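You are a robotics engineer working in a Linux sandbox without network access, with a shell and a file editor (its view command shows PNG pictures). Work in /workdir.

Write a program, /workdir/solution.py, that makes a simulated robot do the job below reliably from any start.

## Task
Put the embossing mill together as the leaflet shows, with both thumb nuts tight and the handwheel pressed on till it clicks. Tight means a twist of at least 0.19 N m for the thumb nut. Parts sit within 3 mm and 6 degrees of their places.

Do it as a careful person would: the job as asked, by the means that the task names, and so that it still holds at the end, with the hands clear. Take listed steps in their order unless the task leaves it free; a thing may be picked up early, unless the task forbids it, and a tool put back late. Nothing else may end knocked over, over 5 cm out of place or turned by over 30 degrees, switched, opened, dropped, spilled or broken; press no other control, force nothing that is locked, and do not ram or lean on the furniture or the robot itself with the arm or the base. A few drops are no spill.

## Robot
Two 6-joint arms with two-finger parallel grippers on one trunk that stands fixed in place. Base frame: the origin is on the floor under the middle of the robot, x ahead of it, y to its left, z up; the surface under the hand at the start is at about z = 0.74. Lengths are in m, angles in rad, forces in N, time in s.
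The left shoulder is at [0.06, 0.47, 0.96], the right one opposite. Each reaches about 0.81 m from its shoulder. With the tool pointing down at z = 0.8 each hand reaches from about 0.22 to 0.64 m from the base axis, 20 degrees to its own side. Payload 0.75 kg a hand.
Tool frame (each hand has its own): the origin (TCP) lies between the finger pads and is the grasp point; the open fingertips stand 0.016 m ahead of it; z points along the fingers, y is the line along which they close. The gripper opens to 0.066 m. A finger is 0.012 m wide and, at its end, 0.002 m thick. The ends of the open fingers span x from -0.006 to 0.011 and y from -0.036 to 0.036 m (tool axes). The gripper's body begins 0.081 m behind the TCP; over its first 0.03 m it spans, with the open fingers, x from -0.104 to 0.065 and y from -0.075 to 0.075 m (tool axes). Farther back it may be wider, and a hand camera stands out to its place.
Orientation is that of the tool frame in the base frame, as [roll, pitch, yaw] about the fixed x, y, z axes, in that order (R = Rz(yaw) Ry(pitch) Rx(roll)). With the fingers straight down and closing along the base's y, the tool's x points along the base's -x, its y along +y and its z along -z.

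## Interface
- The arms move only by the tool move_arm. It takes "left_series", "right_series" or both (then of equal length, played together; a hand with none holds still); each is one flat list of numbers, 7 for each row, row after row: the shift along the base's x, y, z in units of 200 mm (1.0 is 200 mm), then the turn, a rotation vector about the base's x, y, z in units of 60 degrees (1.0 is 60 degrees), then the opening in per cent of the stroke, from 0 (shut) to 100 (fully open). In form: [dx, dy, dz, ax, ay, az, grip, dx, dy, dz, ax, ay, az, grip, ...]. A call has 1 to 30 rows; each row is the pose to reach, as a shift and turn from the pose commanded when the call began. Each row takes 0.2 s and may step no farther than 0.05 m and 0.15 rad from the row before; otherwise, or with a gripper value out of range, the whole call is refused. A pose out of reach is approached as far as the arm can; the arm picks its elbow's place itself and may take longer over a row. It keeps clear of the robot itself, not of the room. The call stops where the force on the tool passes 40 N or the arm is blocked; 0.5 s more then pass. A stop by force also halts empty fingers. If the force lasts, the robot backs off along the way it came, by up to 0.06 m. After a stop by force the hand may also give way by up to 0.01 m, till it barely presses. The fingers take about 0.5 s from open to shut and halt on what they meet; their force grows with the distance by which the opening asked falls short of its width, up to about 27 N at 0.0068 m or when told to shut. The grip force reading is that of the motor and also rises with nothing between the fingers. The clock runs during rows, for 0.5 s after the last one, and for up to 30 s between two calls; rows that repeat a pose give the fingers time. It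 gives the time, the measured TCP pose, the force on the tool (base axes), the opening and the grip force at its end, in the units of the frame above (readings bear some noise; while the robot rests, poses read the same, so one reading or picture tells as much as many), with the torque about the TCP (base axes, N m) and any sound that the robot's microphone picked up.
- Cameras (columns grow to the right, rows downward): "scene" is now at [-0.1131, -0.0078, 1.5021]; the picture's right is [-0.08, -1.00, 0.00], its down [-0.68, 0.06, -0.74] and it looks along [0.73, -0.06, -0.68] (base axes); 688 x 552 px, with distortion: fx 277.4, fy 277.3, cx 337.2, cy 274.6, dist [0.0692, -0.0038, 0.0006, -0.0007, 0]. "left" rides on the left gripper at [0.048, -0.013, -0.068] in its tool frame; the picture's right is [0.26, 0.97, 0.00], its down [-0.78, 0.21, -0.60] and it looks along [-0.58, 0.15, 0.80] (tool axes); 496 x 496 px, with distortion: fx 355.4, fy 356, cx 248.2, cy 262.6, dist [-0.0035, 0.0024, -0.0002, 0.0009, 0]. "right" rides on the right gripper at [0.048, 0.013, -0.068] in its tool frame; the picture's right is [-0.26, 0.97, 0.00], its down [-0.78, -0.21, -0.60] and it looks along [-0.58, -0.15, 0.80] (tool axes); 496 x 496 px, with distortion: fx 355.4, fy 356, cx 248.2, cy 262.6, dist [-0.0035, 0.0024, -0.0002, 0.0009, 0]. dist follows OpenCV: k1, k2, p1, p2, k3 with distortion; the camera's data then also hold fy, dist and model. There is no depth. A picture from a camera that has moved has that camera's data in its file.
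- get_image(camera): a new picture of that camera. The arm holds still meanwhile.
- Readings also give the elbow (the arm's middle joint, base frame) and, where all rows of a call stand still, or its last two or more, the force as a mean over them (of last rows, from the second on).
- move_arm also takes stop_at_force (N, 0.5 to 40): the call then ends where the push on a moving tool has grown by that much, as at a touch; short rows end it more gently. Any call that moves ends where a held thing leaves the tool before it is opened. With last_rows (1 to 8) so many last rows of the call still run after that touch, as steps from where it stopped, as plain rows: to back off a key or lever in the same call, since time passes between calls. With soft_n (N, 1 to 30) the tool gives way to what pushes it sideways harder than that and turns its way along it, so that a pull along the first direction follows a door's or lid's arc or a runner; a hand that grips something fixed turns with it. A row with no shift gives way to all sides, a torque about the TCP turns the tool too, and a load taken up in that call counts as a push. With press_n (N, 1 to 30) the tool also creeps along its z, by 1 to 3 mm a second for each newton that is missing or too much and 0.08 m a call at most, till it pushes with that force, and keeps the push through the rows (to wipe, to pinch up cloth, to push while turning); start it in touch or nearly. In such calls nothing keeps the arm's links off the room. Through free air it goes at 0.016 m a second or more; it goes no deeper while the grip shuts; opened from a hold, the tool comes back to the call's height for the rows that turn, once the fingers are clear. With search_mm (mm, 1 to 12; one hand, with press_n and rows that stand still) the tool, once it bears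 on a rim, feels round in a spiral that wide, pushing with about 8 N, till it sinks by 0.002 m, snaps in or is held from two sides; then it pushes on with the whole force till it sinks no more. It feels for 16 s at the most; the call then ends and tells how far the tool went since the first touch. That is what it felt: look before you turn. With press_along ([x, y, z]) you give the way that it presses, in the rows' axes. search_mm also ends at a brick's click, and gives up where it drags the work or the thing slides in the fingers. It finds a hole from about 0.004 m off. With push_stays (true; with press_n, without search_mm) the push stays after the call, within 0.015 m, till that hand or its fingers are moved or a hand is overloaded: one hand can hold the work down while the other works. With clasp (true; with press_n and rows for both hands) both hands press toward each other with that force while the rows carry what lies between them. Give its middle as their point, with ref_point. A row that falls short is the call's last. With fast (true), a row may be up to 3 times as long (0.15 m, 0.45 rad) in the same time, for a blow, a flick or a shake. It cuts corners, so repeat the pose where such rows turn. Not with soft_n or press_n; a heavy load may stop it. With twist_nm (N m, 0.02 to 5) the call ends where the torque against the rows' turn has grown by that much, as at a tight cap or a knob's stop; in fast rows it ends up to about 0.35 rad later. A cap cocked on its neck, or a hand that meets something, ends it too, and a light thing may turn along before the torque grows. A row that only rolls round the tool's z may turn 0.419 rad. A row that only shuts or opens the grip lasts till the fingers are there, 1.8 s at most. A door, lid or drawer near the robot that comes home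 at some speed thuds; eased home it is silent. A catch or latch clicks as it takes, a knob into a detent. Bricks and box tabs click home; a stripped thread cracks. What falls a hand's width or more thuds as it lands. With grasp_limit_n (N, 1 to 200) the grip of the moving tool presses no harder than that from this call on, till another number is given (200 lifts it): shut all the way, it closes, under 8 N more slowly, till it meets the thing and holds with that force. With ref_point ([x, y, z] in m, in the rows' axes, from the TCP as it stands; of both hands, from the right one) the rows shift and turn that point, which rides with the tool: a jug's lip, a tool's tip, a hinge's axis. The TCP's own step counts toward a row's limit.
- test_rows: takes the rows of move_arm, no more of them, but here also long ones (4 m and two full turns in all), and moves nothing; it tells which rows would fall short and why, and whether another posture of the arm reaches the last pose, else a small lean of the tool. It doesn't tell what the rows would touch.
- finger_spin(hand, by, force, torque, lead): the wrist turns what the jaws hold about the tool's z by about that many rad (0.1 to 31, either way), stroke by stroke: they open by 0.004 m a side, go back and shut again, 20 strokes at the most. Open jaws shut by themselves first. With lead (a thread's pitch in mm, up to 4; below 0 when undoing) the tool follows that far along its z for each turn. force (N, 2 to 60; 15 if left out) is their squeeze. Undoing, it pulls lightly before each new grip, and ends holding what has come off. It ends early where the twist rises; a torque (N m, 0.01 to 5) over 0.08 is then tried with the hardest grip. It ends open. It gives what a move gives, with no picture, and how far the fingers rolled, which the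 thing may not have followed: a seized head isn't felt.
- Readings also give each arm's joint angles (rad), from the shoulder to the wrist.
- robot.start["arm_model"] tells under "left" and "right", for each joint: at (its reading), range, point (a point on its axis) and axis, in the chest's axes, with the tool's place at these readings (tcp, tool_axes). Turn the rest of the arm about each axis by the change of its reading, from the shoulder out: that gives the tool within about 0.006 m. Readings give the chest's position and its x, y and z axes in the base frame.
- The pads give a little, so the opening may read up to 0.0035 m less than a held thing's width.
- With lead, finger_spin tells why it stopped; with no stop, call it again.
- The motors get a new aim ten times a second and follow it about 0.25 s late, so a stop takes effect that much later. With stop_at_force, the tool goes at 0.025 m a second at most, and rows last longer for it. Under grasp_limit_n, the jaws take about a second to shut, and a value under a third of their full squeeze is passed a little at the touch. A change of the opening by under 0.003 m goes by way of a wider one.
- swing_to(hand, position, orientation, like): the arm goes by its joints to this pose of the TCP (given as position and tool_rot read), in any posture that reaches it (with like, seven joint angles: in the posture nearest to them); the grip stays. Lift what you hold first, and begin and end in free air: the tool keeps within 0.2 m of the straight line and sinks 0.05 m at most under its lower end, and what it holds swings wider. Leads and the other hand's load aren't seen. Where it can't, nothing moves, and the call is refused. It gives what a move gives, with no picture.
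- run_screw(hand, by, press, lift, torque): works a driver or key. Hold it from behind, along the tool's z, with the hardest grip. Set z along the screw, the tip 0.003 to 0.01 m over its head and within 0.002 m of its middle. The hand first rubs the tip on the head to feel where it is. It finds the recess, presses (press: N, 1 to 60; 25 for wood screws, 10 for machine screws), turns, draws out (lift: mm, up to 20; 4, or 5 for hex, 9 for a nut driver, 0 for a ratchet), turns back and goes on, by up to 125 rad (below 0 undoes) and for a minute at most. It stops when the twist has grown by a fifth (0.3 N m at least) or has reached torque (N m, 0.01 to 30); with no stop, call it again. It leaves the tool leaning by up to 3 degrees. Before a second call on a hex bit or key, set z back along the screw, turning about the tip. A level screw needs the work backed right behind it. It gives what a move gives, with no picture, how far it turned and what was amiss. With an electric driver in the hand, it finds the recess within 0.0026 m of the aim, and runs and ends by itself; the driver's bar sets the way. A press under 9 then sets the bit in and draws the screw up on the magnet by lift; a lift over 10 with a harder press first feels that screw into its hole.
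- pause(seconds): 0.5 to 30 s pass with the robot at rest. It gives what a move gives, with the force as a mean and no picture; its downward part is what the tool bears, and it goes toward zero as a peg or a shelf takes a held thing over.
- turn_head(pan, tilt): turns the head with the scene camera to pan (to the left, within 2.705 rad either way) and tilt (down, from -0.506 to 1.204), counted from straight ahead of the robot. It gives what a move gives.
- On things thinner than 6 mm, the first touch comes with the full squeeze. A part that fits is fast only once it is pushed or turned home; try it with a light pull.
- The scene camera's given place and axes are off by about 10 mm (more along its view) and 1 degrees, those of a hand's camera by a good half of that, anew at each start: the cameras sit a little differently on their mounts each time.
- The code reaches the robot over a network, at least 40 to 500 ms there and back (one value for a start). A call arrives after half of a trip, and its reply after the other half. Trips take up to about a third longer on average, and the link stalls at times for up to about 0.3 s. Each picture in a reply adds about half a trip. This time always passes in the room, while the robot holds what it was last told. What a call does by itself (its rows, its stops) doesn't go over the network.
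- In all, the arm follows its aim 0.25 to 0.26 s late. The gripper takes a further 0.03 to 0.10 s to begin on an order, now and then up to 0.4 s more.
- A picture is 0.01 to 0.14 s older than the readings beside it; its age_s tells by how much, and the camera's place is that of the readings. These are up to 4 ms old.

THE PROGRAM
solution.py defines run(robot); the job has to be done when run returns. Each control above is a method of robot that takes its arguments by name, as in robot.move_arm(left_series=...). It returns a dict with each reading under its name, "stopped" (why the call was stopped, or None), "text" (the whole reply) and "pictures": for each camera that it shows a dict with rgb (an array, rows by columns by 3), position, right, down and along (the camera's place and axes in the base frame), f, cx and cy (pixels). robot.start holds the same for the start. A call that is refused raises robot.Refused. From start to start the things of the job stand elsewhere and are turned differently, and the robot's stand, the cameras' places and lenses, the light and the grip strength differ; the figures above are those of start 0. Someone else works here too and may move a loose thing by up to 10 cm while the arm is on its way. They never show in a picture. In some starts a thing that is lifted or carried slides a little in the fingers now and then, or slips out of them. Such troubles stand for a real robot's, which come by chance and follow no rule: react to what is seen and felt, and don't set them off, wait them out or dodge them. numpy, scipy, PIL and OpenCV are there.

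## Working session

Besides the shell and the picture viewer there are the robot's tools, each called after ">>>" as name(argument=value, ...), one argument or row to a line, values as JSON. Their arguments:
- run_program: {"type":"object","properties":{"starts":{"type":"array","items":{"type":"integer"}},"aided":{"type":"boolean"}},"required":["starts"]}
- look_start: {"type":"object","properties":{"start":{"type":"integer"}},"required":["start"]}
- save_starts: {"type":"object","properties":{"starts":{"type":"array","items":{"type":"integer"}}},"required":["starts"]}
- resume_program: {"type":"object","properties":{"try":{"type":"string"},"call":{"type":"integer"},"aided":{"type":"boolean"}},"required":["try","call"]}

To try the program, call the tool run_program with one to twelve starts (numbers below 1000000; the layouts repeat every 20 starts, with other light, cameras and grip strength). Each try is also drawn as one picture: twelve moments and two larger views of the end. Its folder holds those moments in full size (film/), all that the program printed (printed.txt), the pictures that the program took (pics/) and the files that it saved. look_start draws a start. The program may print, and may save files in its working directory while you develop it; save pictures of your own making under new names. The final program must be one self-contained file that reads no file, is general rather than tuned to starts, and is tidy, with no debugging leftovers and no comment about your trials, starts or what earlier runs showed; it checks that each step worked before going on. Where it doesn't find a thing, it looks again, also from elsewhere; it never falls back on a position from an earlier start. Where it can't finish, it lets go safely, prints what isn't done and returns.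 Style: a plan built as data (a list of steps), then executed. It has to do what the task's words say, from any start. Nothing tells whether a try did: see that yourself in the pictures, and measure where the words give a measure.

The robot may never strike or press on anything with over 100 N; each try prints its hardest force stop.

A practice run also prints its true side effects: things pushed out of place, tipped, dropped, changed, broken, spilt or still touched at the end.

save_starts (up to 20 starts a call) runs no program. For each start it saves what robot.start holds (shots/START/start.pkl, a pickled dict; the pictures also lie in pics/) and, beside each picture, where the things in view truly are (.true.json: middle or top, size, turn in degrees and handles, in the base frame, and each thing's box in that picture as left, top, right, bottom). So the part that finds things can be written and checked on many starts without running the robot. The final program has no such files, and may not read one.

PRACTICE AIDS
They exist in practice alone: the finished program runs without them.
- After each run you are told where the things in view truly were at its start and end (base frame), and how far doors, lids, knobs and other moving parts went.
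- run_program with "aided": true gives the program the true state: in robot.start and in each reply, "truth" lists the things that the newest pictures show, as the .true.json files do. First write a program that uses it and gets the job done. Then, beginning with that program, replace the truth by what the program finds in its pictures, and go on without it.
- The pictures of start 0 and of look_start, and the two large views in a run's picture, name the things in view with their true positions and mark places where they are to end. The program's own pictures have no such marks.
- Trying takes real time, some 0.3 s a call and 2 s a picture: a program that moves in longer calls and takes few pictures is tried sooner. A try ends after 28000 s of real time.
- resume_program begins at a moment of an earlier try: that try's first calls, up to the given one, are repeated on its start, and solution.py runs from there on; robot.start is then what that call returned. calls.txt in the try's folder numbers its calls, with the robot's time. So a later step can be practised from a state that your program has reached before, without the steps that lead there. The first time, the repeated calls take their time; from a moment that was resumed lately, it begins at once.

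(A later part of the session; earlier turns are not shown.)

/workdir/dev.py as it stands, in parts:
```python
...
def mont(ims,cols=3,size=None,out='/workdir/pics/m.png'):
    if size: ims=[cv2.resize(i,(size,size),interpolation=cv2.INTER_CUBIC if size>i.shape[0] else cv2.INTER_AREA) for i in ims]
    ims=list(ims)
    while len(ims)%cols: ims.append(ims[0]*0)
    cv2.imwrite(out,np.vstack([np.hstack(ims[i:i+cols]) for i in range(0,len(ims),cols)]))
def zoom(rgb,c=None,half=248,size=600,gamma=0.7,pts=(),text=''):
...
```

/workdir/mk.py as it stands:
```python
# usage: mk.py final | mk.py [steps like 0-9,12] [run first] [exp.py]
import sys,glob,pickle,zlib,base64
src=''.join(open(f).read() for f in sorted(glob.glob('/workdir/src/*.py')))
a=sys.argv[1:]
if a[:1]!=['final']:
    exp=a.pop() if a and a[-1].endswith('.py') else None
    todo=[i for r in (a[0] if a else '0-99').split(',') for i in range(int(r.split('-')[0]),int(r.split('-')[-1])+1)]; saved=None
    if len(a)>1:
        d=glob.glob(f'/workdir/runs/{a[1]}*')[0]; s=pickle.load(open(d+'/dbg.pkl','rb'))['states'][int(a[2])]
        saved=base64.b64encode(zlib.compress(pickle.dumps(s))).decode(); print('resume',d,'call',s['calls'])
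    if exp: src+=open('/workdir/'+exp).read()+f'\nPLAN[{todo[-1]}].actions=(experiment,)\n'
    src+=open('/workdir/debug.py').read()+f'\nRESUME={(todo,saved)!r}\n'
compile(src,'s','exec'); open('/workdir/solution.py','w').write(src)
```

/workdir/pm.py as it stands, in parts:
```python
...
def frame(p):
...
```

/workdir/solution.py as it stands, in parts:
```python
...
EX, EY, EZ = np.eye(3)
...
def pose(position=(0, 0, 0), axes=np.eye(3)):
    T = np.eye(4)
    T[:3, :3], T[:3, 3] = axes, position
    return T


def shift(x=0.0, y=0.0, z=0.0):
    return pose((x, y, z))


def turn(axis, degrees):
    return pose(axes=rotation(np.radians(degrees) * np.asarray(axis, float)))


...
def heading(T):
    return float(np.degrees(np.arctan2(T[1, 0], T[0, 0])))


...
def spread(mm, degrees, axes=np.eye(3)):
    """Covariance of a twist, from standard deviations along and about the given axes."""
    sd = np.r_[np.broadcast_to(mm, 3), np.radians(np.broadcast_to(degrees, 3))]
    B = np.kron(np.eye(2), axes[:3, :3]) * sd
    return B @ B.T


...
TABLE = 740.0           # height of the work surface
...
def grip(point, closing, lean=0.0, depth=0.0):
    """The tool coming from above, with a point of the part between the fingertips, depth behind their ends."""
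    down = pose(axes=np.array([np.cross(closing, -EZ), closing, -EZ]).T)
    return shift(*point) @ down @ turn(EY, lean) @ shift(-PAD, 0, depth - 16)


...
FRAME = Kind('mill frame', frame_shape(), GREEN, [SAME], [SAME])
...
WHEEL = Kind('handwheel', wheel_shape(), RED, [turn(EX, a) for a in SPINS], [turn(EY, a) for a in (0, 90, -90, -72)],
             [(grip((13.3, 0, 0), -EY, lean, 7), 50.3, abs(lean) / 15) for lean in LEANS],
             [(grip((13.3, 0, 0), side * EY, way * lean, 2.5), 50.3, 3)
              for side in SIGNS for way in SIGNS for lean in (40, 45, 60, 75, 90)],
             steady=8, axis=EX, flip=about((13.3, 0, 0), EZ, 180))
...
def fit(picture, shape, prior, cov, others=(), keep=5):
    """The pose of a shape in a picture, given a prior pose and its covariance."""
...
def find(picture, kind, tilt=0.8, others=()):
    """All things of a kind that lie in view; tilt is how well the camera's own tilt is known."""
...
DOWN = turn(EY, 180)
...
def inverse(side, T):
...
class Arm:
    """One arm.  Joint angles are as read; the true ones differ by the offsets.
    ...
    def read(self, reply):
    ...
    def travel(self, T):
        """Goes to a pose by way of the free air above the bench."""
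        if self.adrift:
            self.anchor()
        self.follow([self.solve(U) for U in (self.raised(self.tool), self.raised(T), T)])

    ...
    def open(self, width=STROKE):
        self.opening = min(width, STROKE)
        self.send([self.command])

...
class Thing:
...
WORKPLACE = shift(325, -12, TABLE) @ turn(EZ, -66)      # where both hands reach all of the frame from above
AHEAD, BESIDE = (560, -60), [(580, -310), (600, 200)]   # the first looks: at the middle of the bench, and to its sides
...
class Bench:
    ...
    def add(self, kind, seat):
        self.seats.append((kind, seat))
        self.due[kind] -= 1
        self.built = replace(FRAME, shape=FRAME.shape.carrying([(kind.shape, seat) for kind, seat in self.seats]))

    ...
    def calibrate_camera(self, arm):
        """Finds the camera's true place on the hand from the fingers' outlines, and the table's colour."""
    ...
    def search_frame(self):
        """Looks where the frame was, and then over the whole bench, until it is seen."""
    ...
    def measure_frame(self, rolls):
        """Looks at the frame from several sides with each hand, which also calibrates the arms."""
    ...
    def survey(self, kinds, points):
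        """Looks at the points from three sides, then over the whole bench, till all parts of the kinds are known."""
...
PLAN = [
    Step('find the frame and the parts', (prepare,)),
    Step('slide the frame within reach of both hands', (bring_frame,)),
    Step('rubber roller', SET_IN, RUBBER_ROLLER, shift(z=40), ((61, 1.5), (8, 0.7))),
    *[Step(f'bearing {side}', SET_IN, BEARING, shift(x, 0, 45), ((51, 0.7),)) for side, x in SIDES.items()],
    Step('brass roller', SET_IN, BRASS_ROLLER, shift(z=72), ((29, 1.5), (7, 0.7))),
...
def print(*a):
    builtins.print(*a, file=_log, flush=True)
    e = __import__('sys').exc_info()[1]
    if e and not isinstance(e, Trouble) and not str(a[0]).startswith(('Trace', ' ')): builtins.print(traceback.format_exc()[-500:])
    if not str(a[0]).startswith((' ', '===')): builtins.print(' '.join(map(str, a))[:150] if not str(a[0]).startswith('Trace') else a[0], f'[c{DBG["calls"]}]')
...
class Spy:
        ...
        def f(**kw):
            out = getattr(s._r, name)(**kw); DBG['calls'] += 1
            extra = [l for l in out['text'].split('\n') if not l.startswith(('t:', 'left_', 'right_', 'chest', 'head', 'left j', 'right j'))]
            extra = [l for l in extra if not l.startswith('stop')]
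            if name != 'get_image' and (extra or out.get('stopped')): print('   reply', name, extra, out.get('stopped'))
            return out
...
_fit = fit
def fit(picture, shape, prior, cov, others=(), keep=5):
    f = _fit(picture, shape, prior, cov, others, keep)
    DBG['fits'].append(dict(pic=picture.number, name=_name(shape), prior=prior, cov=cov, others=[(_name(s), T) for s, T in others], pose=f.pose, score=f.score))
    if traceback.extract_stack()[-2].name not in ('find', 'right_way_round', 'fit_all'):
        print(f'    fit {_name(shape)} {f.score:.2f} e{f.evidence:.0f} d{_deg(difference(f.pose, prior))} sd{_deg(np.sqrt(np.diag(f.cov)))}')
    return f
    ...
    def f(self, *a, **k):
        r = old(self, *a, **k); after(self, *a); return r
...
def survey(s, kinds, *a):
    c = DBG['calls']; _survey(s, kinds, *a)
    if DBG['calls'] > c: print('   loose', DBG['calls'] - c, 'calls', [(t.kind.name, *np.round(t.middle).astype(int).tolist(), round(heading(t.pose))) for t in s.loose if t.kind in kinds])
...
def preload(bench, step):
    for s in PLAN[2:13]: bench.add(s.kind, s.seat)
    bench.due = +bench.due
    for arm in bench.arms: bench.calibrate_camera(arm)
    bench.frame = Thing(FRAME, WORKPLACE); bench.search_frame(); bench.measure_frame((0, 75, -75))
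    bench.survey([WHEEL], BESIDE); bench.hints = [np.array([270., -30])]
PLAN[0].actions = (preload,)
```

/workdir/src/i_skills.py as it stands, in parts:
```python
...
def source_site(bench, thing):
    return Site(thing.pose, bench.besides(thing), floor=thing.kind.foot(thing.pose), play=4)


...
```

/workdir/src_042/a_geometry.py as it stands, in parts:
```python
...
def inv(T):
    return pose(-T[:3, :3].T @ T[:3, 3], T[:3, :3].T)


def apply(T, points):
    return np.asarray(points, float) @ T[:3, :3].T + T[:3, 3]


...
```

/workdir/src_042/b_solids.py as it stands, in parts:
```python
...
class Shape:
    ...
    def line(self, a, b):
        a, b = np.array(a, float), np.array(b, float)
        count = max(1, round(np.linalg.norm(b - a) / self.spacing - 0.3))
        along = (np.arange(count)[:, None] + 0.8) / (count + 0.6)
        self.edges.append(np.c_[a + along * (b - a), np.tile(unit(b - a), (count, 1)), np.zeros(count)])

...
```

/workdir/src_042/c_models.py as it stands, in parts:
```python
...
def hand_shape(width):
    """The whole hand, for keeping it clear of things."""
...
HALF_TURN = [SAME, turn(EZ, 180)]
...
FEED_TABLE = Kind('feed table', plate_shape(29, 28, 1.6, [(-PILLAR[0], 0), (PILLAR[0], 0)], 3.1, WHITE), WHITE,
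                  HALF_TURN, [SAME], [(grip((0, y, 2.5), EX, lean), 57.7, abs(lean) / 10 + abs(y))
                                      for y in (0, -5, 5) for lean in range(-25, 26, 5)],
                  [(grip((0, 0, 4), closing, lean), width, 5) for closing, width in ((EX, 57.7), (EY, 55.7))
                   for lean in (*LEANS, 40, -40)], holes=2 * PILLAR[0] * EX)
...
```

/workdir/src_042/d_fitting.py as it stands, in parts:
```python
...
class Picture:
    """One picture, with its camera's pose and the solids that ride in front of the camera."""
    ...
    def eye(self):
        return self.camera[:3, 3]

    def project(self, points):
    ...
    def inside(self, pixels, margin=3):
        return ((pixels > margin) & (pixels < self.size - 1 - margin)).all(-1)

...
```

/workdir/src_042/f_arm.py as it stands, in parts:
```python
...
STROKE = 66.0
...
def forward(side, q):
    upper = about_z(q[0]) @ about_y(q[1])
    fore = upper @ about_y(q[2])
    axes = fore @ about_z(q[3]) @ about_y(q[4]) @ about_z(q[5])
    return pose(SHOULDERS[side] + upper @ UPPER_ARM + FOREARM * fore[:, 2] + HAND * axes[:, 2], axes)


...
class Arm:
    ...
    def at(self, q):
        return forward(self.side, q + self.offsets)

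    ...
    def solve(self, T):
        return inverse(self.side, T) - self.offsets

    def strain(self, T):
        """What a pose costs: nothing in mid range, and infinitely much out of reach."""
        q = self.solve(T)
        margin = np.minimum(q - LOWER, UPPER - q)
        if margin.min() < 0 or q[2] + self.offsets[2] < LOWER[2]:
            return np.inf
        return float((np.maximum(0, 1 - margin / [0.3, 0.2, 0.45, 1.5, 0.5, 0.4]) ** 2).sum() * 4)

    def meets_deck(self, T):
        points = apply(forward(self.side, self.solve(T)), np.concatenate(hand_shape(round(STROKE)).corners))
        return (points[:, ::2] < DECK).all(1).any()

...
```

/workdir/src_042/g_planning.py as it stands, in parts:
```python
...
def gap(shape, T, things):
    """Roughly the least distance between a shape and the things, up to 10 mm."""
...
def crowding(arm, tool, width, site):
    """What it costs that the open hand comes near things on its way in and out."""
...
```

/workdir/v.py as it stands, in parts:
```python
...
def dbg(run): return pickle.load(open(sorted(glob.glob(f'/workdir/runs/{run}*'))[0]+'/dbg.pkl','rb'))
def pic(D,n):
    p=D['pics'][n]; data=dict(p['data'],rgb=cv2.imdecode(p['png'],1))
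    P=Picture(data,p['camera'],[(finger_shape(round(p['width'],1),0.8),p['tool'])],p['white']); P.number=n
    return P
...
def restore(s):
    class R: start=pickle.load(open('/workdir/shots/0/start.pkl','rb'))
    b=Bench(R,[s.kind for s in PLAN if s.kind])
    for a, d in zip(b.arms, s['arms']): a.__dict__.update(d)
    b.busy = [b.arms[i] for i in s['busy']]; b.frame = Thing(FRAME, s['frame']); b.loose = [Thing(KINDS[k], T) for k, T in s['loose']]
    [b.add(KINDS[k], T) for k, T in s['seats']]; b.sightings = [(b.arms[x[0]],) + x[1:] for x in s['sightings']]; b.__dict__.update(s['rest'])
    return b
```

```bash
cd /workdir && for d in runs/04[23]_*; do awk '/=== step 1 /{exit} /fit mill frame/{s=$4" "$5} /offsets/{printf "%s | ", s}' $d/log.txt; echo; done; python3 - <<'E'
s=open('/workdir/solution.py').read()
s=s.replace("    bench.frame = Thing(FRAME, WORKPLACE); bench.search_frame(); bench.measure_frame((0, 75, -75))\n","    globals()['FRAME_SEEN'] = 0.555\n    bench.frame = Thing(FRAME, WORKPLACE); bench.search_frame(); bench.measure_frame((75, 0, -75))\n    globals()['FRAME_SEEN'] = 0.46\n")
open('/workdir/solution.py','w').write(s)
E
tail -9 solution.py | cut -c1-150
```

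```text
0.62 e250 | 0.61 e246 | 0.67 e263 | 0.57 e188 | 0.60 e225 | 0.60 e207 | 0.69 e275 | 
0.64 e231 | 0.67 e241 | 0.67 e261 | 0.68 e243 | 0.63 e245 | 0.64 e233 | 0.71 e289 | 
0.61 e207 | 0.59 e189 | 0.62 e239 | 0.67 e248 | 0.62 e226 | 0.64 e213 | 0.68 e266 | 
0.62 e260 | 0.65 e265 | 0.69 e274 | 0.59 e198 | 0.71 e304 | 0.59 e206 | 0.71 e288 | 
0.59 e187 | 0.59 e196 | 0.64 e266 | 0.68 e283 | 0.65 e249 | 0.69 e266 | 0.75 e303 | 
0.64 e231 | 0.66 e234 | 0.67 e261 | 0.71 e305 | 0.61 e223 | 0.64 e223 | 0.71 e292 | 
0.66 e270 | 0.64 e228 | 0.69 e276 | 0.64 e227 | 0.59 e212 | 0.62 e212 | 0.68 e257 | 
0.71 e333 | 0.71 e325 | 0.68 e283 | 0.66 e238 | 0.66 e244 | 0.68 e249 | 0.65 e265 | 
0.61 e209 | 0.61 e214 | 0.66 e288 | 0.74 e342 | 0.66 e267 | 0.71 e298 | 0.70 e281 | 
0.61 e221 | 0.64 e264 | 0.69 e276 | 0.56 e179 | 0.61 e212 | 0.67 e244 | 0.71 e277 | 
0.63 e221 | 0.64 e224 | 0.64 e253 | 0.68 e256 | 0.60 e209 | 0.63 e218 | 0.71 e283 | 
0.64 e247 | 0.62 e198 | 0.70 e273 | 0.66 e248 | 0.56 e196 | 0.59 e197 | 0.69 e264 | 
0.60 e228 | 0.67 e275 | 0.71 e287 | 0.61 e217 | 0.61 e218 | 0.66 e250 | 0.68 e265 | 
0.63 e266 | 0.65 e268 | 0.68 e262 | 0.59 e208 | 0.63 e248 | 0.64 e222 | 0.73 e292 | 
0.62 e226 | 0.67 e278 | 0.68 e267 | 0.58 e200 | 0.58 e206 | 0.64 e212 | 0.68 e279 | 
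0.61 e243 | 0.62 e213 | 0.62 e239 | 0.60 e207 | 0.59 e219 | 0.59 e201 | 0.69 e274 | 
0.58 e219 | 0.65 e268 | 0.69 e276 | 0.61 e218 | 0.61 e221 | 0.64 e236 | 0.71 e288 | 
0.62 e262 | 0.63 e244 | 0.65 e247 | 0.59 e202 | 0.65 e251 | 0.60 e209 | 0.71 e287 | 
0.63 e211 | 0.65 e227 | 0.69 e303 | 0.62 e217 | 0.60 e222 | 0.64 e222 | 0.72 e294 | 
0.63 e221 | 0.63 e209 | 0.67 e263 | 0.68 e252 | 0.61 e222 | 0.65 e232 | 0.71 e285 | 
def preload(bench, step):
    for s in PLAN[2:13]: bench.add(s.kind, s.seat)
    bench.due = +bench.due
    for arm in bench.arms: bench.calibrate_camera(arm)
    globals()['FRAME_SEEN'] = 0.555
    bench.frame = Thing(FRAME, WORKPLACE); bench.search_frame(); bench.measure_frame((75, 0, -75))
    globals()['FRAME_SEEN'] = 0.46
    bench.survey([WHEEL], BESIDE); bench.hints = [np.array([270., -30])]
PLAN[0].actions = (preload,)
```

>>> resume_program(
  try="044_start61",
  call=965,
)

```text
start 61: the program ran to its end; ended at 2591 s after 391 calls; force stops 0; side effects: none; picture: runs/046_start61/film.png
truly, at the start (base frame, m): mill frame middle [0.552, -0.04, 0.797], turned -93.0 degrees; rubber roller middle [0.672, 0.2, 0.764], turned -180.0 degrees; brass roller middle [0.602, 0.19, 0.764], turned -180.0 degrees; bronze bearing middle [0.495, -0.225, 0.762], turned -90.0 degrees; pressure block middle [0.495, -0.34, 0.76], turned -90.0 degrees; clamp bar middle [0.58, -0.23, 0.758], turned -90.0 degrees; feed table middle [0.505, 0.255, 0.758], turned -90.0 degrees; bronze bearing middle [0.495, -0.282, 0.762], turned -90.0 degrees; pressure block middle [0.495, -0.397, 0.76], turned -90.0 degrees; clamp bar middle [0.58, -0.285, 0.758], turned -90.0 degrees; feed table middle [0.505, 0.145, 0.758], turned -90.0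 degrees; thumb nut middle [0.665, -0.232, 0.755], turned 90.0 degrees; thumb nut middle [0.665, -0.294, 0.755], turned 90.0 degrees; handwheel middle [0.619, -0.381, 0.774], turned 0.0 degrees; roller board middle [0.58, 0.2, 0.747], turned -90.0 degrees; bearing board middle [0.58, -0.31, 0.749], turned -90.0 degrees
truly, at the end (base frame, m): mill frame middle [0.311, -0.027, 0.797], turned -71.0 degrees; rubber roller middle [0.312, -0.027, 0.78], turned 19.0 degrees; brass roller middle [0.314, -0.036, 0.812], turned -161.0 degrees; bronze bearing middle [0.329, -0.079, 0.799], turned 109.0 degrees; pressure block middle [0.294, 0.026, 0.824], turned 109.0 degrees; clamp bar middle [0.329, -0.078, 0.84], turned 109.0 degrees; feed table middle [0.215, -0.061, 0.753], turned 109.0 degrees; bronze bearing middle [0.294, 0.026, 0.799], turned 109.0 degrees; pressure block middle [0.329, -0.078, 0.824], turned 109.0 degrees; clamp bar middle [0.294, 0.025, 0.84], turned 109.0 degrees; feed table middle [0.359, -0.011, 0.791], turned 109.0 degrees; thumb nut middle [0.35, -0.072, 0.852], turned -150.0 degrees; thumb nut middle [0.314, 0.032, 0.852], turned -57.0 degrees; handwheel middle [0.617, -0.382, 0.774], turned 0.0 degrees; bearing board middle [0.578, -0.31, 0.749], turned -90.0 degrees; roller board middle [0.577, 0.201, 0.747], turned -90.0 degrees
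find the frame and the parts: the left camera does not show the mill frame [c69]
find the frame and the parts: the left camera does not show the mill frame [c110]
find the frame and the parts: the left camera does not show the mill frame [c157]
find the frame and the parts: the left camera does not show the mill frame [c204]
find the frame and the parts: the left camera does not show the mill frame [c245]
find the frame and the parts: the left camera does not show the mill frame [c292]
find the frame and the parts: the left camera does not show the mill frame [c339]
find the frame and the parts: the left camera does not show the mill frame [c386]
Not done: find the frame and the parts; slide the frame within reach of both hands; rubber roller; bearing far from the handwheel; bearing by the hand [c391]
END 391 calls, 133 pictures, 863 s real, 255 s cpu [c391]
```

```bash
cd /workdir && python3 mk.py 0,13-14 && cat > pre61.py <<'E'
def preload(bench, step):
    for s in PLAN[2:13]: bench.add(s.kind, s.seat)
    bench.due = +bench.due
    for arm in bench.arms: bench.calibrate_camera(arm)
    F = shift(311, -27, TABLE) @ turn(EZ, -71); old = find
    def multi(picture, kind, *a):
        fits = [_fit(picture, kind.shape, shift(x, y) @ F, spread(10, (2, 2, 3))) for x in range(-40, 41, 20) for y in range(-40, 41, 20)]
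        best = max(fits, key=lambda f: f.evidence)
        return [_fit(picture, kind.shape, best.pose, spread(3, 2))]
    globals()['find'] = multi
    bench.frame = Thing(FRAME, F); bench.search_frame(); bench.measure_frame((0, 75, -75))
    globals()['find'] = old
    bench.survey([WHEEL], BESIDE); bench.hints = [np.array([270., -30])]
PLAN[0].actions = (preload,)
E
cat pre61.py >> solution.py; cat > t56.py <<'E'
from v import *
D=dbg('046_start61'); b=restore(dbg('042_start35')['states'][13]); F=shift(311,-27,TABLE)@turn(EZ,-71)
for n in [i for i,p in enumerate(D['pics']) if p['side']=='left'][2:5]:
    p=pic(D,n); t0=time.time()
    fits=[fit(p,b.built.shape,shift(x,y)@F,spread(10,(2,2,3))) for x in range(-40,41,20) for y in range(-40,41,20)]
    best=max(fits,key=lambda f:f.evidence); f=fit(p,b.built.shape,best.pose,spread(3,2)); print(n,f.score,f.evidence,f.pose[:3,3],heading(f.pose),time.time()-t0)
E
python3 t56.py
```

```text
5 0.5626382069188933 108.40886506647848 [298.14 -35.43 740.44] -69.91246970325032 13.431642293930054
7 0.6442985091011442 99.42053225348991 [295.69 -31.16 742.64] -69.68711112346953 12.097723245620728
8 0.5825840716107503 119.86742204419026 [298.02 -33.96 744.47] -69.74587830504865 13.706204175949097
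```

>>> resume_program(
  try="044_start61",
  call=965,
)

```text
start 61: the program ran to its end; ended at 2071 s after 207 calls; force stops 0; side effects: none; picture: runs/047_start61/film.png
truly, at the start (base frame, m): mill frame middle [0.552, -0.04, 0.797], turned -93.0 degrees; rubber roller middle [0.672, 0.2, 0.764], turned -180.0 degrees; brass roller middle [0.602, 0.19, 0.764], turned -180.0 degrees; bronze bearing middle [0.495, -0.225, 0.762], turned -90.0 degrees; pressure block middle [0.495, -0.34, 0.76], turned -90.0 degrees; clamp bar middle [0.58, -0.23, 0.758], turned -90.0 degrees; feed table middle [0.505, 0.255, 0.758], turned -90.0 degrees; bronze bearing middle [0.495, -0.282, 0.762], turned -90.0 degrees; pressure block middle [0.495, -0.397, 0.76], turned -90.0 degrees; clamp bar middle [0.58, -0.285, 0.758], turned -90.0 degrees; feed table middle [0.505, 0.145, 0.758], turned -90.0 degrees; thumb nut middle [0.665, -0.232, 0.755], turned 90.0 degrees; thumb nut middle [0.665, -0.294, 0.755], turned 90.0 degrees; handwheel middle [0.619, -0.381, 0.774], turned 0.0 degrees; roller board middle [0.58, 0.2, 0.747], turned -90.0 degrees; bearing board middle [0.58, -0.31, 0.749], turned -90.0 degrees
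truly, at the end (base frame, m): mill frame middle [0.375, 0.005, 0.797], turned -63.0 degrees; rubber roller middle [0.375, 0.005, 0.78], turned 27.0 degrees; brass roller middle [0.379, -0.004, 0.812], turned -153.0 degrees; pressure block middle [0.349, 0.054, 0.824], turned 117.0 degrees; clamp bar middle [0.4, -0.043, 0.84], turned 117.0 degrees; feed table middle [0.217, -0.055, 0.744], turned 117.0 degrees; bronze bearing middle [0.349, 0.054, 0.799], turned 117.0 degrees; pressure block middle [0.4, -0.044, 0.824], turned 117.0 degrees; clamp bar middle [0.349, 0.053, 0.84], turned 117.0 degrees; feed table middle [0.419, 0.028, 0.791], turned 117.0 degrees; thumb nut middle [0.419, -0.034, 0.852], turned -141.0 degrees; thumb nut middle [0.369, 0.064, 0.852], turned -49.0 degrees; handwheel middle [0.617, -0.382, 0.774], turned 0.0 degrees; bearing board middle [0.578, -0.31, 0.749], turned -90.0 degrees; roller board middle [0.577, 0.201, 0.747], turned -90.0 degrees
feed table by the dowels: no grip gets the feed table from where it lies to its place [c74]
feed table by the dowels: no grip gets the feed table from where it lies to its place [c91]
feed table by the dowels: no grip gets the feed table from where it lies to its place [c109]
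feed table by the dowels: no grip gets the feed table from where it lies to its place [c127]
feed table by the dowels: no grip gets the feed table from where it lies to its place [c145]
feed table by the dowels: no grip gets the feed table from where it lies to its place [c164]
feed table by the dowels: no grip gets the feed table from where it lies to its place [c183]
feed table by the dowels: no grip gets the feed table from where it lies to its place [c202]
Not done: feed table by the dowels; handwheel [c207]
END 207 calls, 54 pictures, 516 s real, 147 s cpu [c207]
```

```bash
cd /workdir && grep "examine\|offsets" runs/047_start61/log.txt | cut -c1-170 | tail -12; cat > t57.py <<'E'
from v import *
D=dbg('047_start61'); b=restore(D['states'][13]); step=PLAN[13]
b.frame.pose=shift(372,8,TABLE)@turn(EZ,-63)
t=Thing(FEED_TABLE,shift(213,-52,TABLE)@turn(EZ,117)); b.loose.append(t)
site=source_site(b,t)
for arm in b.arms:
  for hold,width,cost in [*FEED_TABLE.grips[:11],*FEED_TABLE.turning]:
    for tw in HALF_TURN:
        T=t.pose@tw@hold
        if arm.strain(T)<np.inf and T[0,2]<-0.2:
            hand=hand_shape(round(min(width+8,STROKE)))
            pts=apply(forward(arm.side,arm.solve(T)),np.concatenate(hand_shape(66).corners)); low=pts[pts[:,2]<818]; w=low[low[:,0].argmin()]
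            print(arm.side,width,'z',T[:3,2].round(2),'strain %.1f'%(arm.strain(T)),'deck',arm.meets_deck(T),w.round(),'gap %.1f'%gap(hand,T,site.things),'low %.1f'%(apply(T,np.concatenate(hand.corners))[:,2].min()-site.floor),'crowd %.1f'%crowding(arm,T,width,site))
E
python3 t57.py
```

```text
   offsets [ -7.02  -3.44   4.26  41.44 -50.52 -10.32] [-5.15  0.   11.3  55.05 -6.33 10.17] [380.39  11.36 -61.99]
   examine feed table True at [223.1  -48.82 742.26] up [-0.    0.01  1.  ]
   offsets [ -7.12  -3.53   4.38  41.45 -50.56 -10.43] [-5.17  0.18 11.36 55.14 -6.64 10.13] [380.14  11.05 -62.09]
   examine feed table True at [223.58 -48.73 741.82] up [0.01 0.   1.  ]
   offsets [ -7.24  -3.65   4.58  41.45 -50.61 -10.6 ] [-5.24  0.3  11.43 55.32 -7.06  9.97] [380.31  11.1  -62.06]
   examine feed table True at [222.99 -51.43 738.65] up [0.02 0.   1.  ]
   offsets [ -7.27  -3.72   4.67  41.46 -50.64 -10.69] [-5.31  0.37 11.44 55.45 -7.16  9.81] [380.12  11.24 -62.05]
   examine feed table True at [222.92 -51.42 738.48] up [0.02 0.   1.  ]
   offsets [ -7.3   -3.73   4.69  41.46 -50.64 -10.7 ] [-5.3   0.37 11.45 55.45 -7.25  9.84] [379.89  11.47 -61.99]
   examine feed table True at [223.01 -51.57 738.24] up [0.02 0.   1.  ]
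   offsets [ -7.33  -3.69   4.64  41.46 -50.63 -10.65] [-5.2   0.5  11.34 55.3  -7.15 10.05] [379.96  11.14 -62.06]
   examine feed table True at [223.66 -48.89 741.84] up [0. 0. 1.]
right 57.7 z [-0.38 -0.19 -0.91] strain 0.0 deck True [185.  -8. 807.] gap 10.0 low 0.4 crowd inf
right 57.7 z [-0.3  -0.16 -0.94] strain 0.0 deck True [180. -10. 807.] gap 10.0 low 0.8 crowd inf
right 57.7 z [-0.23 -0.12 -0.97] strain 0.0 deck True [175. -13. 806.] gap 10.0 low 1.2 crowd inf
right 57.7 z [-0.23 -0.12 -0.97] strain 0.0 deck True [178. -11. 805.] gap 5.4 low 1.2 crowd inf
right 57.7 z [-0.3  -0.16 -0.94] strain 0.0 deck True [183.  -9. 806.] gap 4.8 low 0.8 crowd inf
right 57.7 z [-0.38 -0.19 -0.91] strain 0.0 deck True [188.  -6. 806.] gap 0.3 low 0.4 crowd inf
right 57.7 z [-0.3  -0.16 -0.94] strain 0.0 deck True [180. -10. 809.] gap 10.0 low 2.3 crowd inf
right 57.7 z [-0.3  -0.16 -0.94] strain 0.0 deck True [183.  -9. 807.] gap 4.8 low 2.3 crowd inf
right 57.7 z [-0.45 -0.23 -0.87] strain 0.1 deck True [190.  -9. 799.] gap 10.0 low 1.5 crowd inf
right 57.7 z [-0.45 -0.23 -0.87] strain 0.0 deck True [192. -36. 747.] gap -10.7 low 1.5 crowd inf
right 57.7 z [-0.57 -0.29 -0.77] strain 1.2 deck True [193. -35. 749.] gap -14.3 low 0.8 crowd inf
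right 57.7 z [-0.57 -0.29 -0.77] strain 0.8 deck True [193. -35. 748.] gap -2.4 low 0.8 crowd inf
right 55.7 z [-0.23  0.45 -0.87] strain 0.9 deck True [155. -92. 811.] gap 10.0 low 1.5 crowd inf
right 55.7 z [-0.23  0.45 -0.87] strain 0.9 deck True [157. -95. 809.] gap 10.0 low 1.5 crowd inf
right 55.7 z [-0.29  0.57 -0.77] strain 1.0 deck True [ 161. -103.  808.] gap 10.0 low 0.8 crowd inf
right 55.7 z [-0.29  0.57 -0.77] strain 0.9 deck True [160. -96. 801.] gap 10.0 low 0.8 crowd inf
left 57.7 z [-0.38 -0.19 -0.91] strain 0.0 deck True [184.  -9. 805.] gap 10.0 low 0.4 crowd inf
left 57.7 z [-0.3  -0.16 -0.94] strain 0.0 deck True [179.  -8. 815.] gap 10.0 low 0.8 crowd inf
left 57.7 z [-0.23 -0.12 -0.97] strain 0.0 deck True [173. -11. 814.] gap 10.0 low 1.2 crowd inf
left 57.7 z [-0.23 -0.12 -0.97] strain 0.0 deck True [176.  -9. 813.] gap 5.4 low 1.2 crowd inf
left 57.7 z [-0.3  -0.16 -0.94] strain 0.0 deck True [182.  -7. 814.] gap 4.8 low 0.8 crowd inf
left 57.7 z [-0.38 -0.19 -0.91] strain 0.0 deck True [188.  -5. 814.] gap 0.3 low 0.4 crowd inf
left 57.7 z [-0.3  -0.16 -0.94] strain 0.0 deck True [179.  -8. 817.] gap 10.0 low 2.3 crowd inf
left 57.7 z [-0.3  -0.16 -0.94] strain 0.0 deck True [182.  -7. 815.] gap 4.8 low 2.3 crowd inf
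left 57.7 z [-0.45 -0.23 -0.87] strain 0.0 deck True [189. -32. 754.] gap 10.0 low 1.5 crowd inf
left 57.7 z [-0.45 -0.23 -0.87] strain 0.0 deck True [189. -32. 754.] gap -10.7 low 1.5 crowd inf
left 57.7 z [-0.57 -0.29 -0.77] strain 0.1 deck True [192. -32. 756.] gap -14.3 low 0.8 crowd inf
left 57.7 z [-0.57 -0.29 -0.77] strain 0.0 deck True [191. -32. 756.] gap -2.4 low 0.8 crowd inf
```

```bash
cd /workdir && cat > t58.py <<'E'
from v import *
D=dbg('047_start61'); rows=[]
for n,p in enumerate(D['pics']):
    P=pic(D,n); ys=np.linspace(-250,250,100); px=P.project(np.array([(180,y,790) for y in ys])); loc=apply(inv(P.camera),np.array([(180,y,790) for y in ys]))
    k=(P.inside(px)&(loc[:,2]>0)).sum()
    if k>15: print(n,p['side'],P.eye.round(),k)
E
python3 t58.py; grep -n "offsets" runs/047_start61/log.txt | sed -n 7,9p
```

```text
4 right [ 210. -110. 1101.] 61
5 right [ 211. -125. 1039.] 41
6 right [ 360. -119. 1057.] 81
8 left [ 230.   95. 1044.] 32
10 left [ 346.   68. 1062.] 67
12 right [ 236. -140. 1051.] 75
13 right [ 276. -139.  996.] 91
14 right [ 296. -125.  994.] 91
15 right [259.  83. 970.] 61
16 right [263. -59. 951.] 51
17 right [272. -69. 901.] 23
20 right [ 284. -155. 1049.] 96
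21 right [ 280. -137.  996.] 89
22 right [ 299. -119.  993.] 89
23 right [245.  48. 993.] 60
25 right [ 262. -160. 1045.] 88
26 right [ 277. -136.  993.] 90
27 right [ 296. -120.  992.] 89
28 right [246.  46. 994.] 60
30 right [ 260. -159. 1045.] 88
31 right [ 278. -136.  993.] 90
32 right [ 297. -120.  993.] 89
33 right [262.  85. 972.] 62
35 right [ 258. -159. 1045.] 88
36 right [ 279. -135.  997.] 90
37 right [ 299. -120.  993.] 89
38 right [247.  47. 992.] 60
40 right [ 288. -150. 1046.] 96
41 right [ 279. -134.  994.] 89
42 right [ 296. -120.  991.] 89
43 right [247.  47. 993.] 60
45 right [ 283. -149. 1046.] 95
46 right [ 279. -134.  995.] 89
47 right [ 298. -119.  992.] 89
48 right [247.  46. 991.] 60
50 right [ 286. -147. 1045.] 95
51 right [ 277. -135.  993.] 90
52 right [ 298. -119.  991.] 89
53 right [262.  86. 968.] 62
44:   offsets [ -6.7   -2.23   2.4   41.36 -50.01  -8.62] [-3.29 -0.59 10.51 51.95 -4.09 13.86] [316.54 -20.79 -70.55]
83:   offsets [ -6.73  -3.07   3.69  41.42 -50.37  -9.82] [-4.81 -0.53 11.25 54.35 -5.5  10.84] [381.38  11.44 -62.22]
89:   offsets [ -6.98  -3.39   4.18  41.44 -50.5  -10.25] [-5.1  -0.24 11.4  54.96 -6.36 10.25] [380.51  11.66 -62.06]
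```

```bash
cd /workdir && cat > t59.py <<'E'
from v import *
D=dbg('047_start61'); ims=[]
for n in (4,6,10,14,15,16):
    P=pic(D,n); ys=np.linspace(-250,250,60); pts=[]
    for x,z,c in ((202,818,(0,0,255)),(185,740,(0,255,0)),(180,790,(255,255,0))):
        W=np.array([(x,y,z) for y in ys]); W=W[apply(inv(P.camera),W)[:,2]>20]; pts.append((P.project(W),c))
    ims.append(zoom(P.rgb,None,248,600,0.45,pts,str(n)))
mont(ims,3)
E
python3 t59.py
```

```text
(no output)
```

View /workdir/pics/m.png

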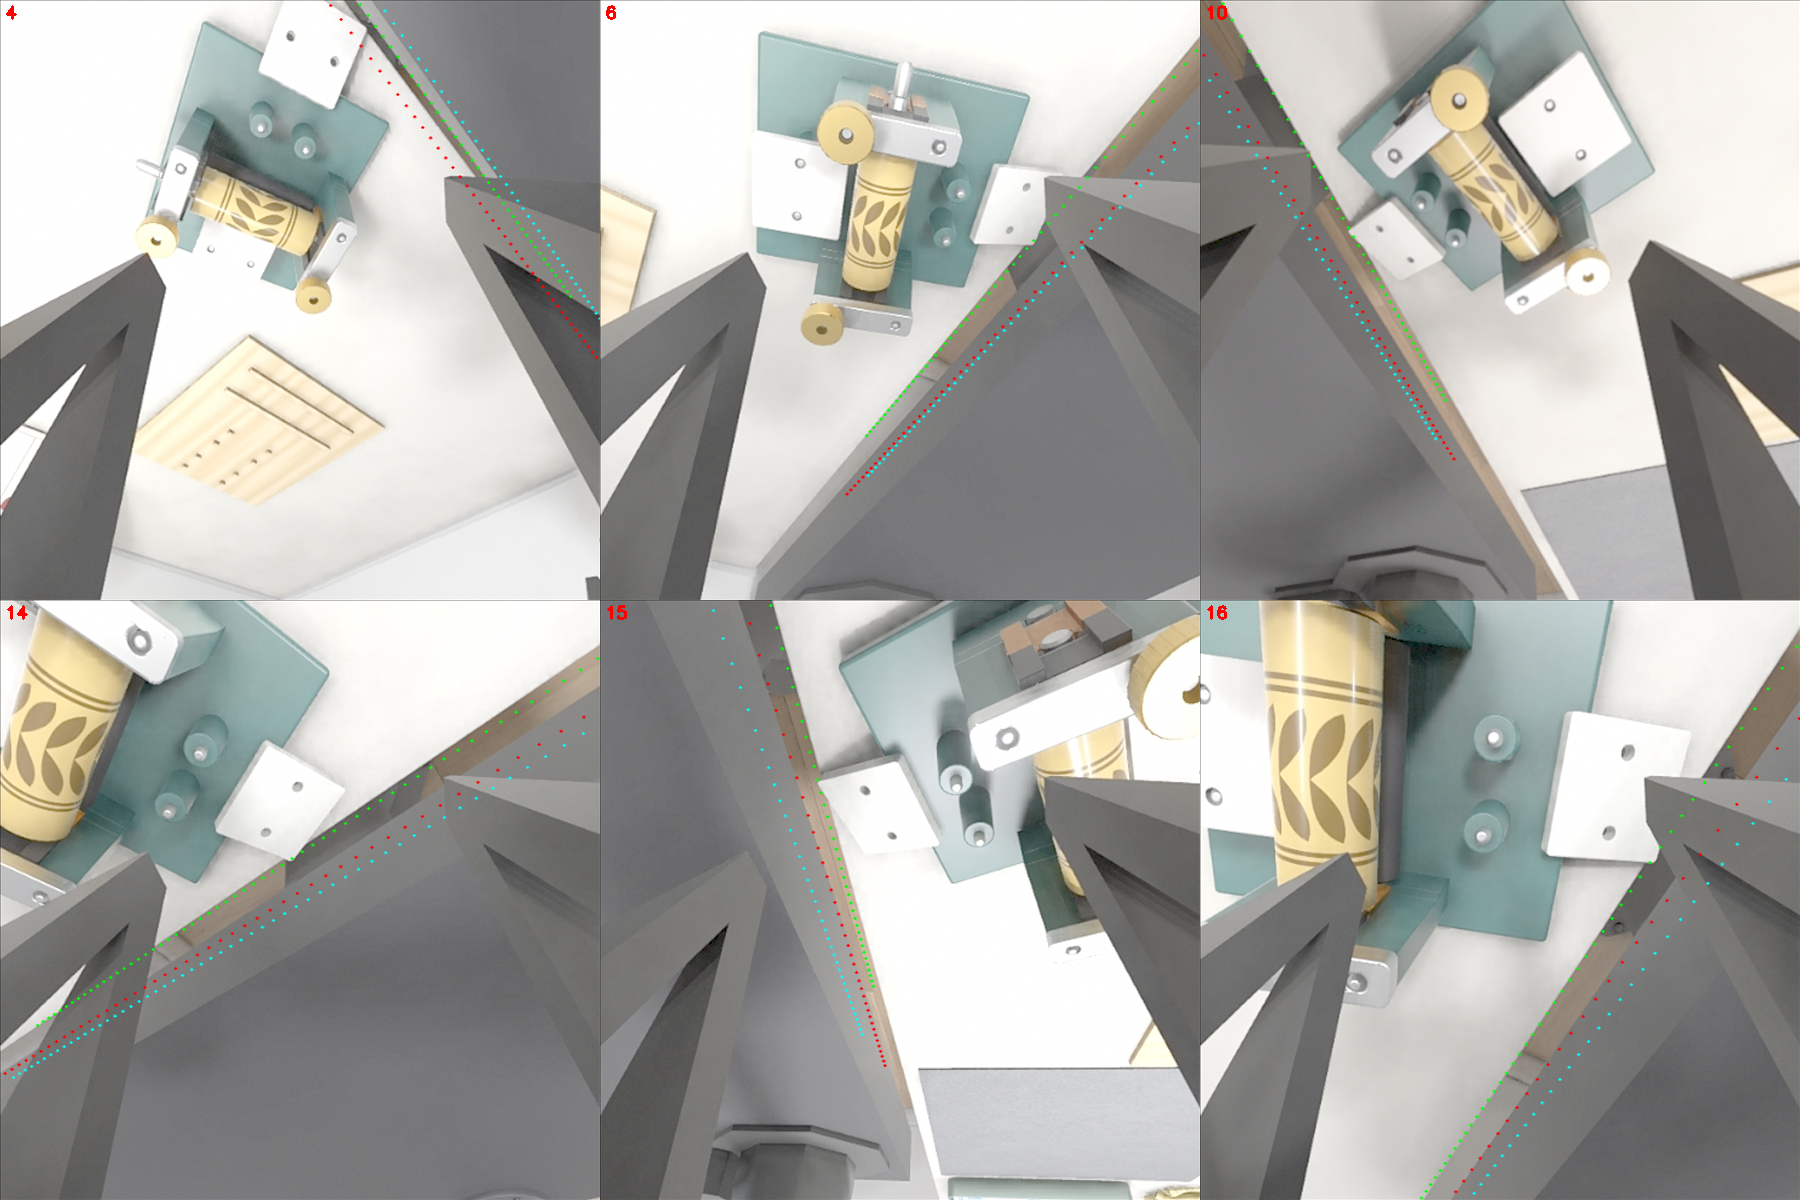

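```bash
cd /workdir && cat > t60.py <<'E'
from v import *
D=dbg('047_start61'); b=restore(D['states'][13]); ims=[]
for n in (4,5,6,10,12,14,15,16):
    p=D['pics'][n]; arm=b.arms[p['side']=='left']; P=pic(D,n); P=Picture(dict(p['data'],rgb=P.rgb),arm.at(p['joints'])@arm.mount,P.fingers,p['white'])
    xs=np.arange(120,220,0.5); ys=np.arange(-200,200,2.)
    W=np.array([[(x,y,780) for x in xs] for y in ys]).reshape(-1,3); px=P.project(W); ok=P.inside(px)&(apply(inv(P.camera),W)[:,2]>20)
    im=cv2.remap(P.rgb,*[np.where(ok,px[:,i],-5).reshape(len(ys),-1).astype(np.float32) for i in (0,1)],cv2.INTER_LINEAR)
    im=cv2.resize((255*(im[:,:,::-1]/255.)**0.45).astype(np.uint8),(400,400))
    for x in range(120,220,10): cv2.line(im,((x-120)*4,390),((x-120)*4,400),(0,0,255)); cv2.putText(im,str(x),((x-120)*4,385),0,0.35,(0,0,255),1)
    cv2.putText(im,f'{n} eye {P.eye[0]:.0f},{P.eye[2]:.0f}',(5,18),0,0.55,(0,0,255),2); ims.append(im)
mont(ims,4)
E
python3 t60.py
```

```text
(no output)
```

View /workdir/pics/m.png

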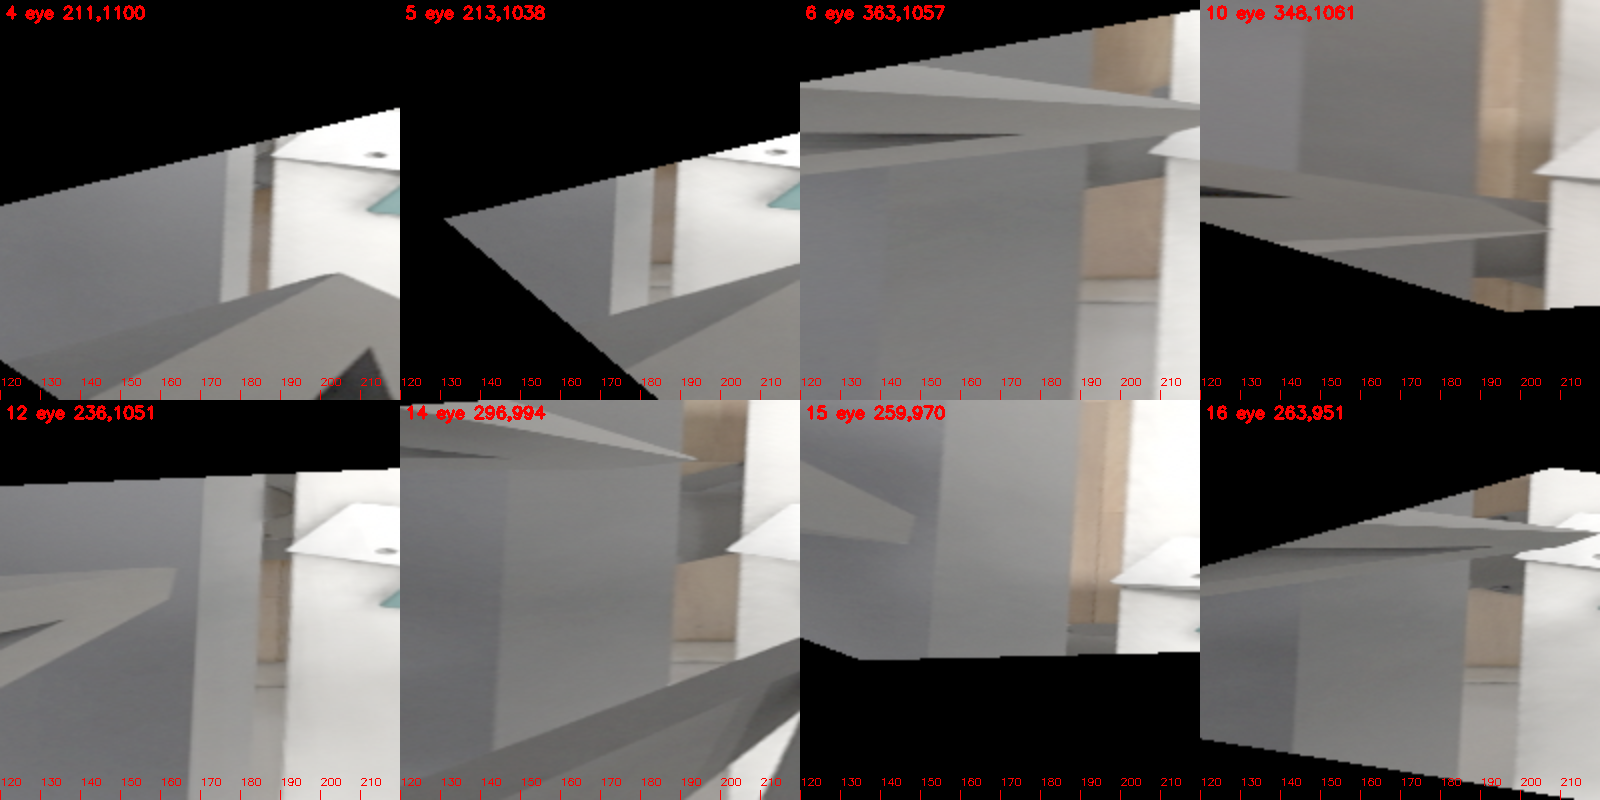

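```bash
cd /workdir && python3 mk.py final && cat >> solution.py <<'E'

def run(robot):
    arm = Arm(robot, 'right'); C = np.concatenate(hand_shape(66).corners)
    for yaw, lean in ((0, 0), (90, 0), (27, 25), (-153, -25), (27, 35), (90, 15)):
        R = turn(EY, 0) @ turn(EZ, yaw) @ turn(EY, lean) @ DOWN if yaw != 90 else turn(EY, lean) @ turn(EZ, yaw) @ DOWN
        try:
            arm.travel(shift(300, -60, 930) @ R)
        except Exception as e:
            print('travel', yaw, lean, e); continue
        z = TABLE + 2 - apply(R, C)[:, 2].min()
        Ts = [shift(x, -60, z) @ R for x in range(270, 180, -4)]
        rows = arm.rows([inverse('right', T) for T in Ts])
        text = robot.test_rows(right_series=rows)['text']
        print(yaw, lean, R[:3, 2].round(2), text[:500])
        print('   ', [(i + 1, int(min(p[0] for p in apply(T, C) if p[2] < 836))) for i, T in enumerate(Ts)][::4], 'model stops at row', next((i + 1 for i, T in enumerate(Ts) if arm.meets_deck(T)), None))
E
```

```text
(no output)
```

>>> run_program(
  starts=[0],
)

```text
start 0: the program ran to its end; ended at 17 s after 13 calls; force stops 0; side effects: none; picture: runs/048_start0/film.png
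truly, at the start (base frame, m): mill frame middle [0.528, -0.072, 0.797], turned -82.0 degrees; rubber roller middle [0.676, 0.172, 0.764], turned -180.0 degrees; brass roller middle [0.606, 0.161, 0.764], turned -180.0 degrees; bronze bearing middle [0.495, -0.225, 0.762], turned -90.0 degrees; pressure block middle [0.495, -0.34, 0.76], turned -90.0 degrees; clamp bar middle [0.58, -0.23, 0.758], turned -90.0 degrees; feed table middle [0.509, 0.226, 0.758], turned -90.0 degrees; bronze bearing middle [0.495, -0.282, 0.762], turned -90.0 degrees; pressure block middle [0.495, -0.397, 0.76], turned -90.0 degrees; clamp bar middle [0.58, -0.285, 0.758], turned -90.0 degrees; feed table middle [0.509, 0.116, 0.758], turned -90.0 degrees; thumb nut middle [0.665, -0.232, 0.755], turned 90.0 degrees; thumb nut middle [0.665, -0.294, 0.755], turned 90.0 degrees; handwheel middle [0.619, -0.381, 0.774], turned 0.0 degrees; bearing board middle [0.58, -0.31, 0.749], turned -90.0 degrees; roller board middle [0.584, 0.171, 0.747], turned -90.0 degrees
truly, at the end (base frame, m): mill frame middle [0.528, -0.072, 0.797], turned -82.0 degrees; rubber roller middle [0.676, 0.172, 0.764], turned -180.0 degrees; brass roller middle [0.606, 0.161, 0.764], turned -180.0 degrees; bronze bearing middle [0.495, -0.225, 0.762], turned -90.0 degrees; pressure block middle [0.495, -0.34, 0.76], turned -90.0 degrees; clamp bar middle [0.58, -0.23, 0.758], turned -90.0 degrees; feed table middle [0.509, 0.226, 0.758], turned -90.0 degrees; bronze bearing middle [0.495, -0.282, 0.762], turned -90.0 degrees; pressure block middle [0.495, -0.397, 0.76], turned -90.0 degrees; clamp bar middle [0.58, -0.285, 0.758], turned -90.0 degrees; feed table middle [0.509, 0.116, 0.758], turned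 -90.0 degrees; thumb nut middle [0.665, -0.232, 0.755], turned 90.0 degrees; thumb nut middle [0.665, -0.294, 0.755], turned 90.0 degrees; handwheel middle [0.619, -0.381, 0.774], turned 0.0 degrees; bearing board middle [0.58, -0.31, 0.749], turned -90.0 degrees; roller board middle [0.584, 0.171, 0.747], turned -90.0 degrees
0 0 [ 0.  0. -1.] right hand would fall short: row 10, 11, 12, 13, 14, 15, 16, 17, 18, 19, 20, 21, 22, 23 (row 10: the arm would meet the robot's body; short by 0.005 m and 0.0 rad; no clear posture reaches the last pose from here)
    [(1, 205), (5, 189), (9, 173), (13, 157), (17, 141), (21, 124)] model stops at row 12
travel 90 0 the right arm: it has not come where it was sent
travel 27 25 it found no way there; nothing moved
travel -153 -25 it found no way there; nothing moved
travel 27 35 it found no way there; nothing moved
travel 90 15 it found no way there; nothing moved
```

```bash
cd /workdir && python3 mk.py final && cat >> solution.py <<'E'

def run(robot):
    arm = Arm(robot, 'right'); C = np.concatenate(hand_shape(66).corners)
    cases = [(117, EX, l) for l in (0, 15, 25, 30, 40, -15, -25, -30, -40)] + [(90, EX, l) for l in (0, 20, -20, 35, -35)] + [(0, EX, 0), (180, EX, 0), (-63, EX, 25), (-63, EX, -25), (-63, EX, 35), (-63, EX, -35)]
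    for yaw, closing, lean in cases:
        G = turn(EZ, yaw) @ grip((0, 0, 3), closing, lean)
        Ts = [shift(x, -55, TABLE) @ G for x in range(270, 180, -3)]
        if G[0, 2] > 0.05 or max(arm.strain(T) for T in Ts + [shift(300, -55, 900) @ G]) > 6: continue
        arm.travel(shift(300, -55, 900) @ G)
        rows = arm.rows([inverse('right', T) for T in Ts])
        text = robot.test_rows(right_series=rows)['text']
        first = int(text.split('row ')[1].split(',')[0].split(' ')[0]) if 'row ' in text else None
        model = next((i + 1 for i, T in enumerate(Ts) if arm.meets_deck(T)), None)
        pts = apply(Ts[(first or 30) - 1], C); pts = pts[pts[:, 2] < 850]
        print(yaw, lean, G[:3, 2].round(2), 'robot', first, 'model', model, text[text.find('('):][:45], pts[np.argsort(pts[:, 0])[:5]][:, ::2].round().astype(int).tolist())
E
```

```text
(no output)
```

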